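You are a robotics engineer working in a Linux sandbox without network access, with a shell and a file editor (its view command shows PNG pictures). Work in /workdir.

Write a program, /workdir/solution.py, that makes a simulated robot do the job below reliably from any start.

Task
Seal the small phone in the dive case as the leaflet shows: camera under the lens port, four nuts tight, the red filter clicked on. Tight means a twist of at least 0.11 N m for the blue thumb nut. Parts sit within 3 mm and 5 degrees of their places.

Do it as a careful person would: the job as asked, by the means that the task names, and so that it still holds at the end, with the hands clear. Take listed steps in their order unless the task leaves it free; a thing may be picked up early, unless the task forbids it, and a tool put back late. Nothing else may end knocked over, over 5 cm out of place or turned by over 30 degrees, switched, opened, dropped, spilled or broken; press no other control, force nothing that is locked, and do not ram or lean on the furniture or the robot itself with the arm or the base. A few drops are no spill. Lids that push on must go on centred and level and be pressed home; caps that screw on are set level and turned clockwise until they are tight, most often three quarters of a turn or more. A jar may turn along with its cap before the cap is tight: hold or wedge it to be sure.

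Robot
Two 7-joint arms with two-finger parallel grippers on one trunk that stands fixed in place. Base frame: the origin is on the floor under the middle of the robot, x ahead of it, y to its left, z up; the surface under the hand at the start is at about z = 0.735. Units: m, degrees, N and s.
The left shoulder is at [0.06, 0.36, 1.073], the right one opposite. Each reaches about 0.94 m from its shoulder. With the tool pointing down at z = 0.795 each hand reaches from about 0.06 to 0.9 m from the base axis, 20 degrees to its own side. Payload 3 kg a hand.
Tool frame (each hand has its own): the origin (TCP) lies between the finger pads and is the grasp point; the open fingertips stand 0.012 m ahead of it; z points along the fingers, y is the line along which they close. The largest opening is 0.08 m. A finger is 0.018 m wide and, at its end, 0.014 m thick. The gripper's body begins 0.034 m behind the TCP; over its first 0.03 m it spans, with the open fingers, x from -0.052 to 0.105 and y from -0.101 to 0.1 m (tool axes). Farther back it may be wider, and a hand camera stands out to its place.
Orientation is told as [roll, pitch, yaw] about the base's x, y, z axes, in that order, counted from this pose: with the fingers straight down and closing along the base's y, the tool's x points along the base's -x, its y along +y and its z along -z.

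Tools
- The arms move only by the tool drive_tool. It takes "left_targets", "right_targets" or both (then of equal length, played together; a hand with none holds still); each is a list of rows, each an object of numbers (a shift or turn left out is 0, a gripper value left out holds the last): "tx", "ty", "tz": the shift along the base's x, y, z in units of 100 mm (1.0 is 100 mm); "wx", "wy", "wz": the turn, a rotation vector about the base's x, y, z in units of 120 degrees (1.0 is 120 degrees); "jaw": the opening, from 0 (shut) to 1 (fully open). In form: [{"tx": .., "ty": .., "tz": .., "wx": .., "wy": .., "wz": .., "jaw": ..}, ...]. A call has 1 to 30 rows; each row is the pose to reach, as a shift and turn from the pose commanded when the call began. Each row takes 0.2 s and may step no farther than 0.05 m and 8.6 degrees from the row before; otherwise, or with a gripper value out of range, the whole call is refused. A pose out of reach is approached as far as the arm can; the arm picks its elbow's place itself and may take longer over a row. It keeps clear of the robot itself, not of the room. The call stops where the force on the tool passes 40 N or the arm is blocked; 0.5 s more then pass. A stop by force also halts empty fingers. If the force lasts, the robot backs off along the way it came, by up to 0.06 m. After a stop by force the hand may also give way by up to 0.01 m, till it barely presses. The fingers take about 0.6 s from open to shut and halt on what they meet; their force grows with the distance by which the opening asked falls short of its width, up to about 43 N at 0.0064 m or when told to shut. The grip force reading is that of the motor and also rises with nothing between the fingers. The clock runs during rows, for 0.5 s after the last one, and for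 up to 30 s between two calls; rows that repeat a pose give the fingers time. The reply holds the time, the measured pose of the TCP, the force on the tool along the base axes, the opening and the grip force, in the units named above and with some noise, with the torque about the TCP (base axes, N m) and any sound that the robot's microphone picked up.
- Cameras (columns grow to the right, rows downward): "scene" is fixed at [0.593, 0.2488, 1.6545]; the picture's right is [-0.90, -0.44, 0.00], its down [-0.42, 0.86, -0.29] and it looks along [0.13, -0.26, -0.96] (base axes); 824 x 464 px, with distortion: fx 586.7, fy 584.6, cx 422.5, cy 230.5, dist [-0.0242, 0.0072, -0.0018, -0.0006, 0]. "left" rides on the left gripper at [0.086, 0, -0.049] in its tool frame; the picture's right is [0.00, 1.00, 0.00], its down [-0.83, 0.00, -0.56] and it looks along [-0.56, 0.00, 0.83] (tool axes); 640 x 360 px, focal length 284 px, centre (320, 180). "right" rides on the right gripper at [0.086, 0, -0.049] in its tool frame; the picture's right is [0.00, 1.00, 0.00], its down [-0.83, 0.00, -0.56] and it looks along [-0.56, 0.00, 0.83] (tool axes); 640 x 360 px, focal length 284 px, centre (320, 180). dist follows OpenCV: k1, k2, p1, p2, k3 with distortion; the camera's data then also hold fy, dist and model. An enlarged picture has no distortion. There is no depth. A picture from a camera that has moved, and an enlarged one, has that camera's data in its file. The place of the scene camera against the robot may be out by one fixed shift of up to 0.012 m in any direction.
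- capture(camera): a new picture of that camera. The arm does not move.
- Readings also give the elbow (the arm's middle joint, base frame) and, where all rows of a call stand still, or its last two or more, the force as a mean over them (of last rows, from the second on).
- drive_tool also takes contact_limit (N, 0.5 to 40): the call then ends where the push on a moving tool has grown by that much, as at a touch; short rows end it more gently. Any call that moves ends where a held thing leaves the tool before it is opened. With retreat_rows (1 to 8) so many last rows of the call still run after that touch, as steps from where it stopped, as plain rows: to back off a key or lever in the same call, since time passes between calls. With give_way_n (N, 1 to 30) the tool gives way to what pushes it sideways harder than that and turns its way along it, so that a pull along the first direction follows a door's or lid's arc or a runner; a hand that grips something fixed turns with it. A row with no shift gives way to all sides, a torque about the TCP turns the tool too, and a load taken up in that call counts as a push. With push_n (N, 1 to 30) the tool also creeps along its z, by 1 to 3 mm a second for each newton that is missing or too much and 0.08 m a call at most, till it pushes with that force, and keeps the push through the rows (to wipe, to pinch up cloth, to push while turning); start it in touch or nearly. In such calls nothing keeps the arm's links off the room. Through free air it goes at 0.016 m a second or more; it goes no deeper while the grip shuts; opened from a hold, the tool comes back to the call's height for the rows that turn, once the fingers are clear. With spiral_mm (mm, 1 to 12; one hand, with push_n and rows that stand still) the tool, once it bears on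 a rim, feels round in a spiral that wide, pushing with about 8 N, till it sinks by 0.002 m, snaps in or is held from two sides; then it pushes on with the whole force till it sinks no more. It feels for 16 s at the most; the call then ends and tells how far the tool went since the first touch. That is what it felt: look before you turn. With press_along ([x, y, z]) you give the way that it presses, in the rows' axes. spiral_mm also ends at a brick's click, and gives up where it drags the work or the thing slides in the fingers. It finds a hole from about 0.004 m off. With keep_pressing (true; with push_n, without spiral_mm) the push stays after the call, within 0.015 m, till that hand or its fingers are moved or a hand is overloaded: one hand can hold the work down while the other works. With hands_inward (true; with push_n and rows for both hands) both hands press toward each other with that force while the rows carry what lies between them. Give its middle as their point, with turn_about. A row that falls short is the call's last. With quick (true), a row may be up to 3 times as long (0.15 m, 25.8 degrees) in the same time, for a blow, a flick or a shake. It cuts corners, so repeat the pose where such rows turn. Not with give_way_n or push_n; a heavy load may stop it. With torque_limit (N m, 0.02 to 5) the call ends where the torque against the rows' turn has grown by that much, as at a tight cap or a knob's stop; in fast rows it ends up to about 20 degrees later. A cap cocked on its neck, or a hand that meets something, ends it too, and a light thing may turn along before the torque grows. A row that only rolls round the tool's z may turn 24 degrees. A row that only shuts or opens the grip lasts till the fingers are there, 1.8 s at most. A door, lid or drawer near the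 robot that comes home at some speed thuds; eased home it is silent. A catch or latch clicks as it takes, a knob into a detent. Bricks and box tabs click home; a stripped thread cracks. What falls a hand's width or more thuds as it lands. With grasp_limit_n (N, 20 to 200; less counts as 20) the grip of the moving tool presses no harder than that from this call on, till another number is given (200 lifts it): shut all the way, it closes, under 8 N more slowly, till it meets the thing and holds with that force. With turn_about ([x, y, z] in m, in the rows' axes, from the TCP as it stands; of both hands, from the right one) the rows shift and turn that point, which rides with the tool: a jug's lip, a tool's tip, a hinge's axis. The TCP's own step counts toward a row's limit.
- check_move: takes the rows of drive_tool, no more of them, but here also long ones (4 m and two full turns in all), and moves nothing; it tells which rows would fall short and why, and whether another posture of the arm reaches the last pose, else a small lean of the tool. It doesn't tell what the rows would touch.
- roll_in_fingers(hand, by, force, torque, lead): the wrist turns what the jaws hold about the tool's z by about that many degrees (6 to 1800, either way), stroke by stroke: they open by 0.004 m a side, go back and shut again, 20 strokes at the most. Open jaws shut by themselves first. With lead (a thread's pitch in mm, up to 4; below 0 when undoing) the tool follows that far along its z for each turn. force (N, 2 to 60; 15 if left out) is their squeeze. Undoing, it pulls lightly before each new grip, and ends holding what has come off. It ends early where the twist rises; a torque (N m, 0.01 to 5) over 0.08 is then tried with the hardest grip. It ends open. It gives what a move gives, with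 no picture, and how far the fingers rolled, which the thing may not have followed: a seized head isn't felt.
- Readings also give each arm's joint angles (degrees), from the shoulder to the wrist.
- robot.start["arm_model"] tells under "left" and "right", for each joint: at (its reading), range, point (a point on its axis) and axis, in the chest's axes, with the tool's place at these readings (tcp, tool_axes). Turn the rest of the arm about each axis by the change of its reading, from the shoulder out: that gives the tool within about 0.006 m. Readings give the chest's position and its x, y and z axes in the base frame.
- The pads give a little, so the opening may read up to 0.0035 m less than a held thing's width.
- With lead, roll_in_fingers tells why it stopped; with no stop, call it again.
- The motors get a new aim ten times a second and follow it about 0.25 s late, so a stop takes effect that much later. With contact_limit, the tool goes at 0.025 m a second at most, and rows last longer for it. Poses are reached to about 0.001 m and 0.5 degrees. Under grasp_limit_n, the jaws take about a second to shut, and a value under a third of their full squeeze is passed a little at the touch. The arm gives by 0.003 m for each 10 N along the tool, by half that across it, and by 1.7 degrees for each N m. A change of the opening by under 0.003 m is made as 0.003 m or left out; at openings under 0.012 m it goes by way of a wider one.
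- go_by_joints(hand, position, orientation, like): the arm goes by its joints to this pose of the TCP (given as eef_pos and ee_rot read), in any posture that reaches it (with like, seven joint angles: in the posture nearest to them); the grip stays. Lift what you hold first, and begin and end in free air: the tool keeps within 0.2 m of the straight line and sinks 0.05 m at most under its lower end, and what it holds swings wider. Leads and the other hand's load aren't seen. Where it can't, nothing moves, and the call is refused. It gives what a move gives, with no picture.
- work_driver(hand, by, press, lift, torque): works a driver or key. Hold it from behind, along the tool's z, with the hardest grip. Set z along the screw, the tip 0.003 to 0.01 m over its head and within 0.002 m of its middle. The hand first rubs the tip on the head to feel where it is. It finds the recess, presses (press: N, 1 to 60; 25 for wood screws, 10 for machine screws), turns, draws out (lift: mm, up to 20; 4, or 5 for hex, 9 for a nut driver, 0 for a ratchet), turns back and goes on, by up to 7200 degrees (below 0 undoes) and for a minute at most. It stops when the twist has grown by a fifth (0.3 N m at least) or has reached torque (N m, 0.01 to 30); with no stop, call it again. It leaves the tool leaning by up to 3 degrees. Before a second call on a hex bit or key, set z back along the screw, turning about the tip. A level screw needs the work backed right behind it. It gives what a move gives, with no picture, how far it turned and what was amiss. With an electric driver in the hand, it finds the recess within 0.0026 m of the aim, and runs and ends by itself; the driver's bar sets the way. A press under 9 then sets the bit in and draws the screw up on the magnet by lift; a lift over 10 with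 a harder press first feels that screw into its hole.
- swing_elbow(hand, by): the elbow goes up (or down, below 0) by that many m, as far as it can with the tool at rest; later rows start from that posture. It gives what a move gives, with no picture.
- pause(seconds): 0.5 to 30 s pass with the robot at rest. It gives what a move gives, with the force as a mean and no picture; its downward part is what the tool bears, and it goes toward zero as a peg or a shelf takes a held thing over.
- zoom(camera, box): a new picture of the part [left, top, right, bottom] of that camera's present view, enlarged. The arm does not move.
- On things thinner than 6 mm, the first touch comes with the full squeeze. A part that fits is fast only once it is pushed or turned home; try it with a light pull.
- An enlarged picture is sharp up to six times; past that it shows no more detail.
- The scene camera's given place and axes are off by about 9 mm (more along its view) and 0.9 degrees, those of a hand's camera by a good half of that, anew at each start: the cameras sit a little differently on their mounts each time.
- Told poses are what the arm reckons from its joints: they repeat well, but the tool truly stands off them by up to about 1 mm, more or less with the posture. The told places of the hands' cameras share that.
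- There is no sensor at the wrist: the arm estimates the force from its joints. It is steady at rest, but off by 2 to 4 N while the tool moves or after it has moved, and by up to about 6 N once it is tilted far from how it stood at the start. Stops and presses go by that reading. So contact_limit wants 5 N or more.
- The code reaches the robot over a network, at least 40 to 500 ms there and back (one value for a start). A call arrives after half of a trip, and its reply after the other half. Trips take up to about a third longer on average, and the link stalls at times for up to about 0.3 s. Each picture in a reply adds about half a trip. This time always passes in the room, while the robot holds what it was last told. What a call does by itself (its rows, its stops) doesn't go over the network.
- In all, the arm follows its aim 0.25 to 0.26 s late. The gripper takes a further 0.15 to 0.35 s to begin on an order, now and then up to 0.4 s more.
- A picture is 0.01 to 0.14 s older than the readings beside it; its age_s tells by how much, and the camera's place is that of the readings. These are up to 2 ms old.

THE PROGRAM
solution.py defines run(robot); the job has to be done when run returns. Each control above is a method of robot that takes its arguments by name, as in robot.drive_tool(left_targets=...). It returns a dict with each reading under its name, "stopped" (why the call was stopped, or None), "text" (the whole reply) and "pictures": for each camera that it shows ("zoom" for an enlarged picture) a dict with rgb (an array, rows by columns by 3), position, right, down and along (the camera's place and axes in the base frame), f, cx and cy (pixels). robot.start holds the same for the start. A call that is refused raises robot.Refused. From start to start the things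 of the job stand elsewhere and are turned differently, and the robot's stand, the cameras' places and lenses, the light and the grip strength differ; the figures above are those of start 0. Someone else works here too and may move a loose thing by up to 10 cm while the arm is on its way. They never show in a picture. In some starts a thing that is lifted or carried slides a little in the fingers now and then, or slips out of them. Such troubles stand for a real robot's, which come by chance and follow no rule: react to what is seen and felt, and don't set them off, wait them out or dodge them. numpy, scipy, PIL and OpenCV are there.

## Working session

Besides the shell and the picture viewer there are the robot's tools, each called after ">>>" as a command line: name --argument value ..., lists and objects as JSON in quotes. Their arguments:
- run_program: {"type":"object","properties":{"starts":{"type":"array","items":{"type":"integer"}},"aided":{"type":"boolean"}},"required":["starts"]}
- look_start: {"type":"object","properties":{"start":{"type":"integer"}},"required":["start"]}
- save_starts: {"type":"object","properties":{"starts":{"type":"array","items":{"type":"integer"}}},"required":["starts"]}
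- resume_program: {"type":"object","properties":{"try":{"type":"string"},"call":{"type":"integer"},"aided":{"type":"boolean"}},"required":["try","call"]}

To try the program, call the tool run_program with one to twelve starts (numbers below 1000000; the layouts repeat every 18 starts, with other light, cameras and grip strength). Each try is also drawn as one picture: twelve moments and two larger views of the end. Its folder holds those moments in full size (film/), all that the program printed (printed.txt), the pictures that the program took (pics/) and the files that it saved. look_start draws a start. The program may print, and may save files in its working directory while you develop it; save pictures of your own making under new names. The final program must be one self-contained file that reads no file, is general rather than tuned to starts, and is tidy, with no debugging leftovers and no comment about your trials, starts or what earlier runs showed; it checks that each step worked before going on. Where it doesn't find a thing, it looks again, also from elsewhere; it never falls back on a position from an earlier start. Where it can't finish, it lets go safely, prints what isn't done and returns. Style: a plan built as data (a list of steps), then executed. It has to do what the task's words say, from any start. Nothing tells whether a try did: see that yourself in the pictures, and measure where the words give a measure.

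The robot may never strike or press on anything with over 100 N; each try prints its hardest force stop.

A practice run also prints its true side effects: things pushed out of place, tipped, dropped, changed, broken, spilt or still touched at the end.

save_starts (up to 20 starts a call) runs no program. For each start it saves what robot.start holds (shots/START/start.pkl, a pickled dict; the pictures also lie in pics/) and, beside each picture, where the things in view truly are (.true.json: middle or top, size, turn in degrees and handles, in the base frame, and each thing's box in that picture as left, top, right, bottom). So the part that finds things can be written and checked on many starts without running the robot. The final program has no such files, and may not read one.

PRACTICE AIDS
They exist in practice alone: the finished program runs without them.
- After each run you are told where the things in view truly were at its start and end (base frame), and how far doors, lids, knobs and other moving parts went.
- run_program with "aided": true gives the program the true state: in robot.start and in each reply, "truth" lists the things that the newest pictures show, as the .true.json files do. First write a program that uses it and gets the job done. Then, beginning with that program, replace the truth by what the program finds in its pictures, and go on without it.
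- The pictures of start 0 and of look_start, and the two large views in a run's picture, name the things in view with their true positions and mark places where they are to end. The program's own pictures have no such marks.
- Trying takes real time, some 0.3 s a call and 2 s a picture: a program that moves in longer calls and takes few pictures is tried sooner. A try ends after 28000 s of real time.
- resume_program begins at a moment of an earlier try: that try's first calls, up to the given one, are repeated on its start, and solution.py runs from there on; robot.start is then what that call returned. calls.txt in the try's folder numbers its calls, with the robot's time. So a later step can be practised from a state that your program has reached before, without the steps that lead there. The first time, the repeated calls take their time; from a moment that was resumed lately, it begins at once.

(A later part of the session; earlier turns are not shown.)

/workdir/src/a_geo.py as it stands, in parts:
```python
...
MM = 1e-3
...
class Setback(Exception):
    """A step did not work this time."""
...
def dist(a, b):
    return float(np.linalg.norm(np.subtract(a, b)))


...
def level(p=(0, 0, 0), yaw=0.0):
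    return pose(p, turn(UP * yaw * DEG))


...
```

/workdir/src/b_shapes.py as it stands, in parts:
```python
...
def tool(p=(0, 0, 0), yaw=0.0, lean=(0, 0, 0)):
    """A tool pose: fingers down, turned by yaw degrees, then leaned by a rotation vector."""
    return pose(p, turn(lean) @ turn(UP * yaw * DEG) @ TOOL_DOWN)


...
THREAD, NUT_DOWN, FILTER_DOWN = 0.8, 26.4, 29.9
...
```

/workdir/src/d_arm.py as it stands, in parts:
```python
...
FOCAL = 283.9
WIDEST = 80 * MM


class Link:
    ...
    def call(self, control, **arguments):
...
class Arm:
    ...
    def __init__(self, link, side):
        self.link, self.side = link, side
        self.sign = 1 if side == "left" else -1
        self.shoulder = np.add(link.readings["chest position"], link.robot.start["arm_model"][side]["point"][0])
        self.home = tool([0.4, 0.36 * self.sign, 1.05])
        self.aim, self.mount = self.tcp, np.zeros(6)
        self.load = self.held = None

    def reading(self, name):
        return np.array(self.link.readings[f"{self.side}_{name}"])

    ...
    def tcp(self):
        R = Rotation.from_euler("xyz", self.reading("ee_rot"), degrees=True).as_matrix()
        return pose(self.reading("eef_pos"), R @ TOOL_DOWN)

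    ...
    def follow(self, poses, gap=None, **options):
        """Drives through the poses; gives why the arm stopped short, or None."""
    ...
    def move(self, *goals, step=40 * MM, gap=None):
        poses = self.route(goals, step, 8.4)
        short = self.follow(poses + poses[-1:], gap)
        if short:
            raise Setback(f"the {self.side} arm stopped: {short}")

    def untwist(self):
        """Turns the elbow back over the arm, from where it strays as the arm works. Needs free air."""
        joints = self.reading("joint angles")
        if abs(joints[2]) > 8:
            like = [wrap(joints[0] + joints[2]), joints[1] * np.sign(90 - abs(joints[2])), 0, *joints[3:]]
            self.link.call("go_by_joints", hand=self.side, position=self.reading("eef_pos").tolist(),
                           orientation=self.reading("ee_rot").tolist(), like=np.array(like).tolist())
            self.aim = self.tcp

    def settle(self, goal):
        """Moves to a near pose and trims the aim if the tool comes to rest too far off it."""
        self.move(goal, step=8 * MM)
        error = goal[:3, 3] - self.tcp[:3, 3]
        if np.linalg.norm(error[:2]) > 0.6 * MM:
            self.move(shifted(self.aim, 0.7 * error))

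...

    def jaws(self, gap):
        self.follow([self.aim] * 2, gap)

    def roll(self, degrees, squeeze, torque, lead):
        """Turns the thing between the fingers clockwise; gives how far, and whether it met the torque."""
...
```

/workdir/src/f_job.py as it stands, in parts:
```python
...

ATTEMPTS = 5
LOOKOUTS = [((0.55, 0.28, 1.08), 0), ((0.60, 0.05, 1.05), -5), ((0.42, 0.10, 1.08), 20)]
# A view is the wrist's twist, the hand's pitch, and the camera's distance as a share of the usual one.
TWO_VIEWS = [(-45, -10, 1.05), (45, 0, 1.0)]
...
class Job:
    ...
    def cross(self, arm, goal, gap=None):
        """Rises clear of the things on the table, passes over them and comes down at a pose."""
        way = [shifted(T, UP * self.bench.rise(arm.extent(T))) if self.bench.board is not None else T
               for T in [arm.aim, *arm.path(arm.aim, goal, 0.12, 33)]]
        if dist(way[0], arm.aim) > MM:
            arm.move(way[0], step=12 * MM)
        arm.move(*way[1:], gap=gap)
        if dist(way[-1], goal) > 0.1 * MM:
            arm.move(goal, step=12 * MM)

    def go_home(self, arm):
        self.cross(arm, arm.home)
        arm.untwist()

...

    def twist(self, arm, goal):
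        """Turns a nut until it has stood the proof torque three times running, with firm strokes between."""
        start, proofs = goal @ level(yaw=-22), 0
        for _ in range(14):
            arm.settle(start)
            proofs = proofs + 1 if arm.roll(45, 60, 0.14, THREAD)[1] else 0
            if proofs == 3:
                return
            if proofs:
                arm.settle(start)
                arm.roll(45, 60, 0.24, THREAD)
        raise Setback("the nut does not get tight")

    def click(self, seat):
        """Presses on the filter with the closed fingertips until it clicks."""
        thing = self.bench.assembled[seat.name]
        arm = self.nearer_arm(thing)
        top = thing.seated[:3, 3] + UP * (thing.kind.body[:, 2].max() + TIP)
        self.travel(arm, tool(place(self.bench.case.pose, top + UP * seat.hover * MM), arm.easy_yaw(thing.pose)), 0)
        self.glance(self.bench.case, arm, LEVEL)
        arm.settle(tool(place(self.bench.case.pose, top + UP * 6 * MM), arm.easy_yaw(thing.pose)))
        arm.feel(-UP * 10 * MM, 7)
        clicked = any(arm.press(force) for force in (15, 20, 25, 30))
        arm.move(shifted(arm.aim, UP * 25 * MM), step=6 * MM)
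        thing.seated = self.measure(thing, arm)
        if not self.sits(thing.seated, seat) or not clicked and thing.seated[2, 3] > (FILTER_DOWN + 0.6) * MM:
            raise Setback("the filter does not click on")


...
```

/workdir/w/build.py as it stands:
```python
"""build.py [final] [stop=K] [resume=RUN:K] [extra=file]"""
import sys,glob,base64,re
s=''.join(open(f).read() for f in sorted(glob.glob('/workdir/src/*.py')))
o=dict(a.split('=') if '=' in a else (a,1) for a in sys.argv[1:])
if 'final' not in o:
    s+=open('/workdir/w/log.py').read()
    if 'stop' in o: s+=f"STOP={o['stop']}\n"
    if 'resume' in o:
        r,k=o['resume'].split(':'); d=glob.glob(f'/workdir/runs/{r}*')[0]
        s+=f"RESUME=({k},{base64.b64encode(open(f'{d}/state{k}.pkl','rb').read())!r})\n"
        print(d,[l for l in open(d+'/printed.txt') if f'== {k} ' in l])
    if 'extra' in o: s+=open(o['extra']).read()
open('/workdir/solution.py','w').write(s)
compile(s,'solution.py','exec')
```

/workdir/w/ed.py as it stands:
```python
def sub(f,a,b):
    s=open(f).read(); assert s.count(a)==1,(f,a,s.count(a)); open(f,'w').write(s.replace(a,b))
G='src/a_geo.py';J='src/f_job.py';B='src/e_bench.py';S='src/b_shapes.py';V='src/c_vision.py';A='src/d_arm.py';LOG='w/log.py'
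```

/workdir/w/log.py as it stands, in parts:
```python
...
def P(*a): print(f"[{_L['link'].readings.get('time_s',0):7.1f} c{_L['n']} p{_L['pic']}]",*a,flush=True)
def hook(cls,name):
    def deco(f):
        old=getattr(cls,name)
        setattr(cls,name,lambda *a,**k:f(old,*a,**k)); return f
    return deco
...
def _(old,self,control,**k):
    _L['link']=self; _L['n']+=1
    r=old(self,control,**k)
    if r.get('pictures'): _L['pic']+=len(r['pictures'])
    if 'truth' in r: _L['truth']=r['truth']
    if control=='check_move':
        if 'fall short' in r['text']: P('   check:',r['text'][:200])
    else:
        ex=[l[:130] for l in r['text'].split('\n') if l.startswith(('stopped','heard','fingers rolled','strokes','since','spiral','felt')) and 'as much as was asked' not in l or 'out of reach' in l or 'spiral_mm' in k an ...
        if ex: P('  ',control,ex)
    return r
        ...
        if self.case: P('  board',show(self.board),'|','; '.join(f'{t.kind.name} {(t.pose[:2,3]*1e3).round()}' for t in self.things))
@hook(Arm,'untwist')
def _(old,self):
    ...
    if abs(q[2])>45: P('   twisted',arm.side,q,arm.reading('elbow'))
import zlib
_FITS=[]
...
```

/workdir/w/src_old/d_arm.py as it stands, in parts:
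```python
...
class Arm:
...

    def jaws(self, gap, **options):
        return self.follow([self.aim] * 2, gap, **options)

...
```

>>> resume_program --try "022_start0" --call 562 --aided true

```text
start 0: the program ran to its end; ended at 1730 s after 114 calls; force stops 0; side effects: none; picture: runs/025_start0/film.png
truly, at the start (base frame, m): dive housing middle [0.741, 0.0, 0.756], turned -93.0 degrees; small teal phone middle [0.696, 0.119, 0.745], turned 85.0 degrees; clear housing lid middle [0.71, -0.15, 0.75], turned -92.0 degrees; blue thumb nut middle [0.664, 0.269, 0.745], turned 28.0 degrees; blue thumb nut middle [0.691, 0.229, 0.746], turned 174.0 degrees; blue thumb nut middle [0.611, 0.237, 0.746], turned -15.0 degrees; blue thumb nut middle [0.862, 0.109, 0.746], turned 175.0 degrees; red lens filter middle [0.617, -0.009, 0.747], turned -2.0 degrees; dive case board middle [0.734, 0.0, 0.738], turned -93.0 degrees
truly, at the end (base frame, m): dive housing middle [0.455, 0.016, 0.75], turned -93.0 degrees; small teal phone middle [0.462, 0.015, 0.743], turned -93.0 degrees; clear housing lid middle [0.463, 0.014, 0.76], turned -93.0 degrees; blue thumb nut middle [0.391, 0.057, 0.761], turned -82.0 degrees; blue thumb nut middle [0.388, -0.019, 0.761], turned -176.0 degrees; blue thumb nut middle [0.537, 0.05, 0.761], turned 148.0 degrees; blue thumb nut middle [0.533, -0.026, 0.761], turned -59.0 degrees; red lens filter middle [0.617, -0.009, 0.747], turned -2.0 degrees
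1694.3 c96 p15]    roll_in_fingers ['fingers rolled: 11.0', 'strokes: 2', 'stopped: the twist at the wrist rose to the torque asked for']
[ 1694.3 c97 p16]   TRUTH roll 0.24 nut -176.0 housing -93.0 off [-0.5  0.5 -9.7]
[ 1704.3 c102 p16] == 16 tighten nuts 3 and 4  (real 123 s, table 734.4)
[ 1707.3 c103 p16]    drive_tool ['stopped in row 5 (right hand): the arm was blocked (forearm on something outside); the commanded pose is now the measured one']
Setback at 'tighten nuts 3 and 4': the right arm stopped: stopped in row 5 (right hand): the arm was blocked (forearm on something outside); the commanded pose is now the measured one
[ 1716.4 c106 p16]    drive_tool ['stopped in row 2 (right hand): the arm was blocked (forearm on something outside); the commanded pose is now the measured one']
Setback at 'tighten nuts 3 and 4': the right arm stopped: stopped in row 2 (right hand): the arm was blocked (forearm on something outside); the commanded pose is now the measured one
[ 1719.8 c108 p16]    drive_tool ['stopped in row 2 (right hand): the arm was blocked (forearm on something outside); the commanded pose is now the measured one']
Setback at 'tighten nuts 3 and 4': the right arm stopped: stopped in row 2 (right hand): the arm was blocked (forearm on something outside); the commanded pose is now the measured one
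[ 1723.5 c110 p16]    drive_tool ['stopped in row 2 (right hand): the arm was blocked (forearm on something outside); the commanded pose is now the measured one']
Setback at 'tighten nuts 3 and 4': the right arm stopped: stopped in row 2 (right hand): the arm was blocked (forearm on something outside); the commanded pose is now the measured one
[ 1726.7 c112 p16]    drive_tool ['stopped in row 2 (right hand): the arm was blocked (forearm on something outside); the commanded pose is now the measured one']
Setback at 'tighten nuts 3 and 4': the right arm stopped: stopped in row 2 (right hand): the arm was blocked (forearm on something outside); the commanded pose is now the measured one
[ 1729.8 c114 p16]    drive_tool ['stopped in row 2 (right hand): the arm was blocked (forearm on something outside); the commanded pose is now the measured one']
The hands are not clear: the right arm stopped: stopped in row 2 (right hand): the arm was blocked (forearm on something outside); the commanded pose is now the measured one
Not done: tighten nuts 3 and 4; set the filter on the port; click the filter on; draw the hands back
[ 1729.8 c114 p16] end real 128 s
```

```bash
cd /workdir; cut -c1-200 runs/025*/printed.txt
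```

```text
[ 1464.9 c0 p0] == 15 tighten nuts 1 and 2  (real 0 s, table 734.4)
[ 1474.6 c3 p0]    twisted left [ 143.   -81.4 -100.6  115.8  -86.6   77.   -78.6] [0.3602 0.4852 1.1049]
[ 1474.6 c4 p1]   fit housing q 0.88 [461.8  16.8 735.6] yaw -3.2 tilt 0.1 | d [-2.3 -0.9  0.7] 
[ 1481.1 c6 p1]    twisted left [ 70.  -72.9 -56.8 151.1 -52.9  89.8  46.2] [0.026  0.6551 1.2091]
[ 1483.2 c7 p1]    untwist left [ 70.  -72.9 -56.8 151.1 -52.9  89.8  46.2] -> [ 29.7 -40.9 -28.2 155.4 -20.1  63.9  16.8] 0.4
[ 1486.7 c9 p2]   fit housing q 0.80 [464.6  13.6 735. ] yaw -4.5 tilt 0.3 | d [ 2.8 -3.2 -0.5] 
[ 1489.2 c10 p2]    twisted right [ 87.7  30.2 -47.1 146.2 -55.5 -15.1  81.9] [ 0.1291 -0.1551  1.3179]
[ 1494.9 c13 p2]    feel right 14.0 short 0.0 F [-0.4  0.9  2.6] gap 0.0264
[ 1508.1 c18 p2]    feel left 14.0 short 0.0 F [ 0.6 -0.8  0.6] gap 0.0278
[ 1511.4 c21 p3]   TRUTH before nut -173.0 housing -93.0 off [  0.9   0.6 -10.3]
[ 1528.1 c23 p3]    roll_in_fingers ['fingers rolled: 20.0', 'strokes: 2', 'stopped: the twist at the wrist rose to the torque asked for']
[ 1528.1 c24 p4]   TRUTH roll 0.14 nut 172.0 housing -93.0 off [-0.3  0.  -9.9]
[ 1538.0 c26 p4]    roll_in_fingers ['fingers rolled: 45.0', 'strokes: 1']
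[ 1538.0 c27 p5]   TRUTH roll 0.24 nut 160.0 housing -93.0 off [  0.7  -0.6 -10.5]
[ 1553.3 c29 p5]    roll_in_fingers ['fingers rolled: 1.0', 'strokes: 2', 'stopped: the twist at the wrist rose to the torque asked for']
[ 1553.3 c30 p6]   TRUTH roll 0.14 nut 157.0 housing -93.0 off [ 0.  -0.4 -9.1]
[ 1568.0 c32 p6]    roll_in_fingers ['fingers rolled: 1.0', 'strokes: 2', 'stopped: the twist at the wrist rose to the torque asked for']
[ 1568.0 c33 p7]   TRUTH roll 0.24 nut 153.0 housing -93.0 off [ -1.1  -0.2 -10.2]
[ 1580.0 c41 p7]   stroke 25 grip 25.9 M [ 0.13  0.09  0.04  0.07 -0.01 -0.21] F [-2.6 -2.6  0.6]
[ 1581.4 c43 p8]   TRUTH stroke 25 nut 153.0 housing -93.0 off [-0.8 -0.4 -9.3]
[ 1594.1 c51 p8]   stroke 200 grip 42.3 M [-0.12  0.43  0.26  0.19  0.19 -0.04] F [ 0.  -5.3 -0.5]
[ 1595.5 c53 p9]   TRUTH stroke 200 nut 148.0 housing -93.0 off [-0.5 -0.6 -9.5]
[ 1601.8 c57 p10]   TRUTH before nut -145.0 housing -93.0 off [-2.   0.1 -9.1]
[ 1614.8 c65 p10]   stroke 20 grip 19.4 M [ 0.05  0.07  0.3   0.05 -0.05 -0.02] F [-0.8 -0.8  2.5]
[ 1616.4 c67 p11]   TRUTH stroke 20 nut -156.0 housing -93.0 off [-2.1 -0.1 -9.6]
[ 1629.8 c75 p11]   stroke 25 grip 27.1 M [ 0.1   0.09  0.17  0.13  0.06 -0.09] F [-1.4  1.   3.8]
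[ 1631.4 c77 p12]   TRUTH stroke 25 nut -170.0 housing -93.0 off [-2.2 -0.4 -9. ]
[ 1648.2 c80 p12]    roll_in_fingers ['fingers rolled: 11.0', 'strokes: 2', 'stopped: the twist at the wrist rose to the torque asked for']
[ 1648.2 c81 p13]   TRUTH roll 0.14 nut -171.0 housing -93.0 off [-0.8 -0.3 -9.3]
[ 1660.5 c88 p13]   stroke 25 grip 26.8 M [0.05 0.1  0.1  0.14 0.04 0.03] F [-1.3  1.   1.7]
[ 1662.0 c90 p14]   TRUTH stroke 25 nut -172.0 housing -93.0 off [-1.7  0.2 -9.5]
[ 1677.9 c92 p14]    roll_in_fingers ['fingers rolled: 2.0', 'strokes: 2', 'stopped: the twist at the wrist rose to the torque asked for']
[ 1677.9 c93 p15]   TRUTH roll 0.14 nut -172.0 housing -93.0 off [-1.4 -0.5 -9.5]
[ 1694.3 c96 p15]    roll_in_fingers ['fingers rolled: 11.0', 'strokes: 2', 'stopped: the twist at the wrist rose to the torque asked for']
[ 1694.3 c97 p16]   TRUTH roll 0.24 nut -176.0 housing -93.0 off [-0.5  0.5 -9.7]
[ 1704.3 c102 p16] == 16 tighten nuts 3 and 4  (real 123 s, table 734.4)
[ 1707.3 c103 p16]    drive_tool ['stopped in row 5 (right hand): the arm was blocked (forearm on something outside); the commanded pose is now the measured one']
Setback at 'tighten nuts 3 and 4': the right arm stopped: stopped in row 5 (right hand): the arm was blocked (forearm on something outside); the commanded pose is now the measured one
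[ 1716.4 c106 p16]    drive_tool ['stopped in row 2 (right hand): the arm was blocked (forearm on something outside); the commanded pose is now the measured one']
Setback at 'tighten nuts 3 and 4': the right arm stopped: stopped in row 2 (right hand): the arm was blocked (forearm on something outside); the commanded pose is now the measured one
[ 1719.8 c108 p16]    drive_tool ['stopped in row 2 (right hand): the arm was blocked (forearm on something outside); the commanded pose is now the measured one']
Setback at 'tighten nuts 3 and 4': the right arm stopped: stopped in row 2 (right hand): the arm was blocked (forearm on something outside); the commanded pose is now the measured one
[ 1723.5 c110 p16]    drive_tool ['stopped in row 2 (right hand): the arm was blocked (forearm on something outside); the commanded pose is now the measured one']
Setback at 'tighten nuts 3 and 4': the right arm stopped: stopped in row 2 (right hand): the arm was blocked (forearm on something outside); the commanded pose is now the measured one
[ 1726.7 c112 p16]    drive_tool ['stopped in row 2 (right hand): the arm was blocked (forearm on something outside); the commanded pose is now the measured one']
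Setback at 'tighten nuts 3 and 4': the right arm stopped: stopped in row 2 (right hand): the arm was blocked (forearm on something outside); the commanded pose is now the measured one
[ 1729.8 c114 p16]    drive_tool ['stopped in row 2 (right hand): the arm was blocked (forearm on something outside); the commanded pose is now the measured one']
The hands are not clear: the right arm stopped: stopped in row 2 (right hand): the arm was blocked (forearm on something outside); the commanded pose is now the measured one
Not done: tighten nuts 3 and 4; set the filter on the port; click the filter on; draw the hands back
[ 1729.8 c114 p16] end real 128 s
```

```bash
cd /workdir; python - <<'E'
exec(open('w/ed.py').read())
a=open(A).read(); i=a.index('    def untwist('); j=a.index('    def settle(')
a=a[:i]+'''    def raise_elbow(self):
        """Swings the elbow back over the arm, from where it strays as the arm works."""
        if abs(self.reading("joint angles")[2]) > 30:
            self.link.call("swing_elbow", hand=self.side, by=0.3)

    def rest(self):
        """At home, takes up the posture that belongs there."""
        if abs(self.reading("joint angles")[2]) > 5:
            self.link.call("go_by_joints", hand=self.side, position=self.home[:3, 3].tolist(),
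                           orientation=[0, 0, 0], like=HOME_POSTURE)
            self.aim = self.tcp

'''+a[j:]
open(A,'w').write(a)
sub(A,'WIDEST = 80 * MM\n','WIDEST = 80 * MM\nHOME_POSTURE = [0, -25, 0, 150, 0, 55, 0]\n')
sub(A,'tool([0.4, 0.36 * self.sign, 1.05])','tool([0.42, 0.36 * self.sign, 1.0])')
sub(A,'''    def jaws(self, gap):
        self.follow([self.aim] * 2, gap)''','''    def jaws(self, gap, **options):
        self.follow([self.aim] * 2, gap, **options)''')
sub(J,'arm.untwist()','arm.rest()')
sub(J,'''        arm.move(*way[1:], gap=gap)
''','''        arm.raise_elbow()
        arm.move(*way[1:], gap=gap)
        arm.raise_elbow()
''')
a=open(J).read(); i=a.index('    def twist('); j=a.index('    def click(')
a=a[:i]+'''    def twist(self, arm, goal):
        """Turns a nut until it has stood the proof torque three times running. Between the proofs
        it gets a firm stroke, with a grip that slips before the thread can come to harm."""
        start, proofs = goal @ level(yaw=-22), 0
        for _ in range(14):
            arm.settle(start)
            proofs = proofs + 1 if arm.roll(45, 60, PROOF_TORQUE, THREAD)[1] else 0
            if proofs == 3:
                return
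            arm.settle(start)
            arm.jaws(0, grasp_limit_n=26)
            arm.move(arm.aim @ level(yaw=45))
            arm.jaws(26 * MM)
        raise Setback("the nut does not get tight")

'''+a[j:]
open(J,'w').write(a)
sub(J,'ATTEMPTS = 5\n','ATTEMPTS = 5\nPROOF_TORQUE = 0.14\n')
a=open(LOG).read(); i=a.index("@hook(Arm,'untwist')"); j=a.index("import zlib")
a=a[:i]+'''@hook(Arm,'rest')
def _(old,self):
    q=self.reading('joint angles'); a=self.tcp; old(self)
    if abs(q[2])>25: P('   rest',self.side,q,'->',self.reading('joint angles'),round(dist(a[:3,3],self.tcp[:3,3])*1e3,1))
@hook(Arm,'raise_elbow')
def _(old,self):
    q=self.reading('joint angles'); e=self.reading('elbow'); old(self)
    if abs(q[2])>30: P('   elbow',self.side,q[:3],e,'->',self.reading('joint angles')[:3],self.reading('elbow'))
'''+a[j:]
a=a.replace("        if ex: P(","        if ex and control!='swing_elbow': P(")
open(LOG,'w').write(a)
E
python w/build.py
```

```text
(no output)
```

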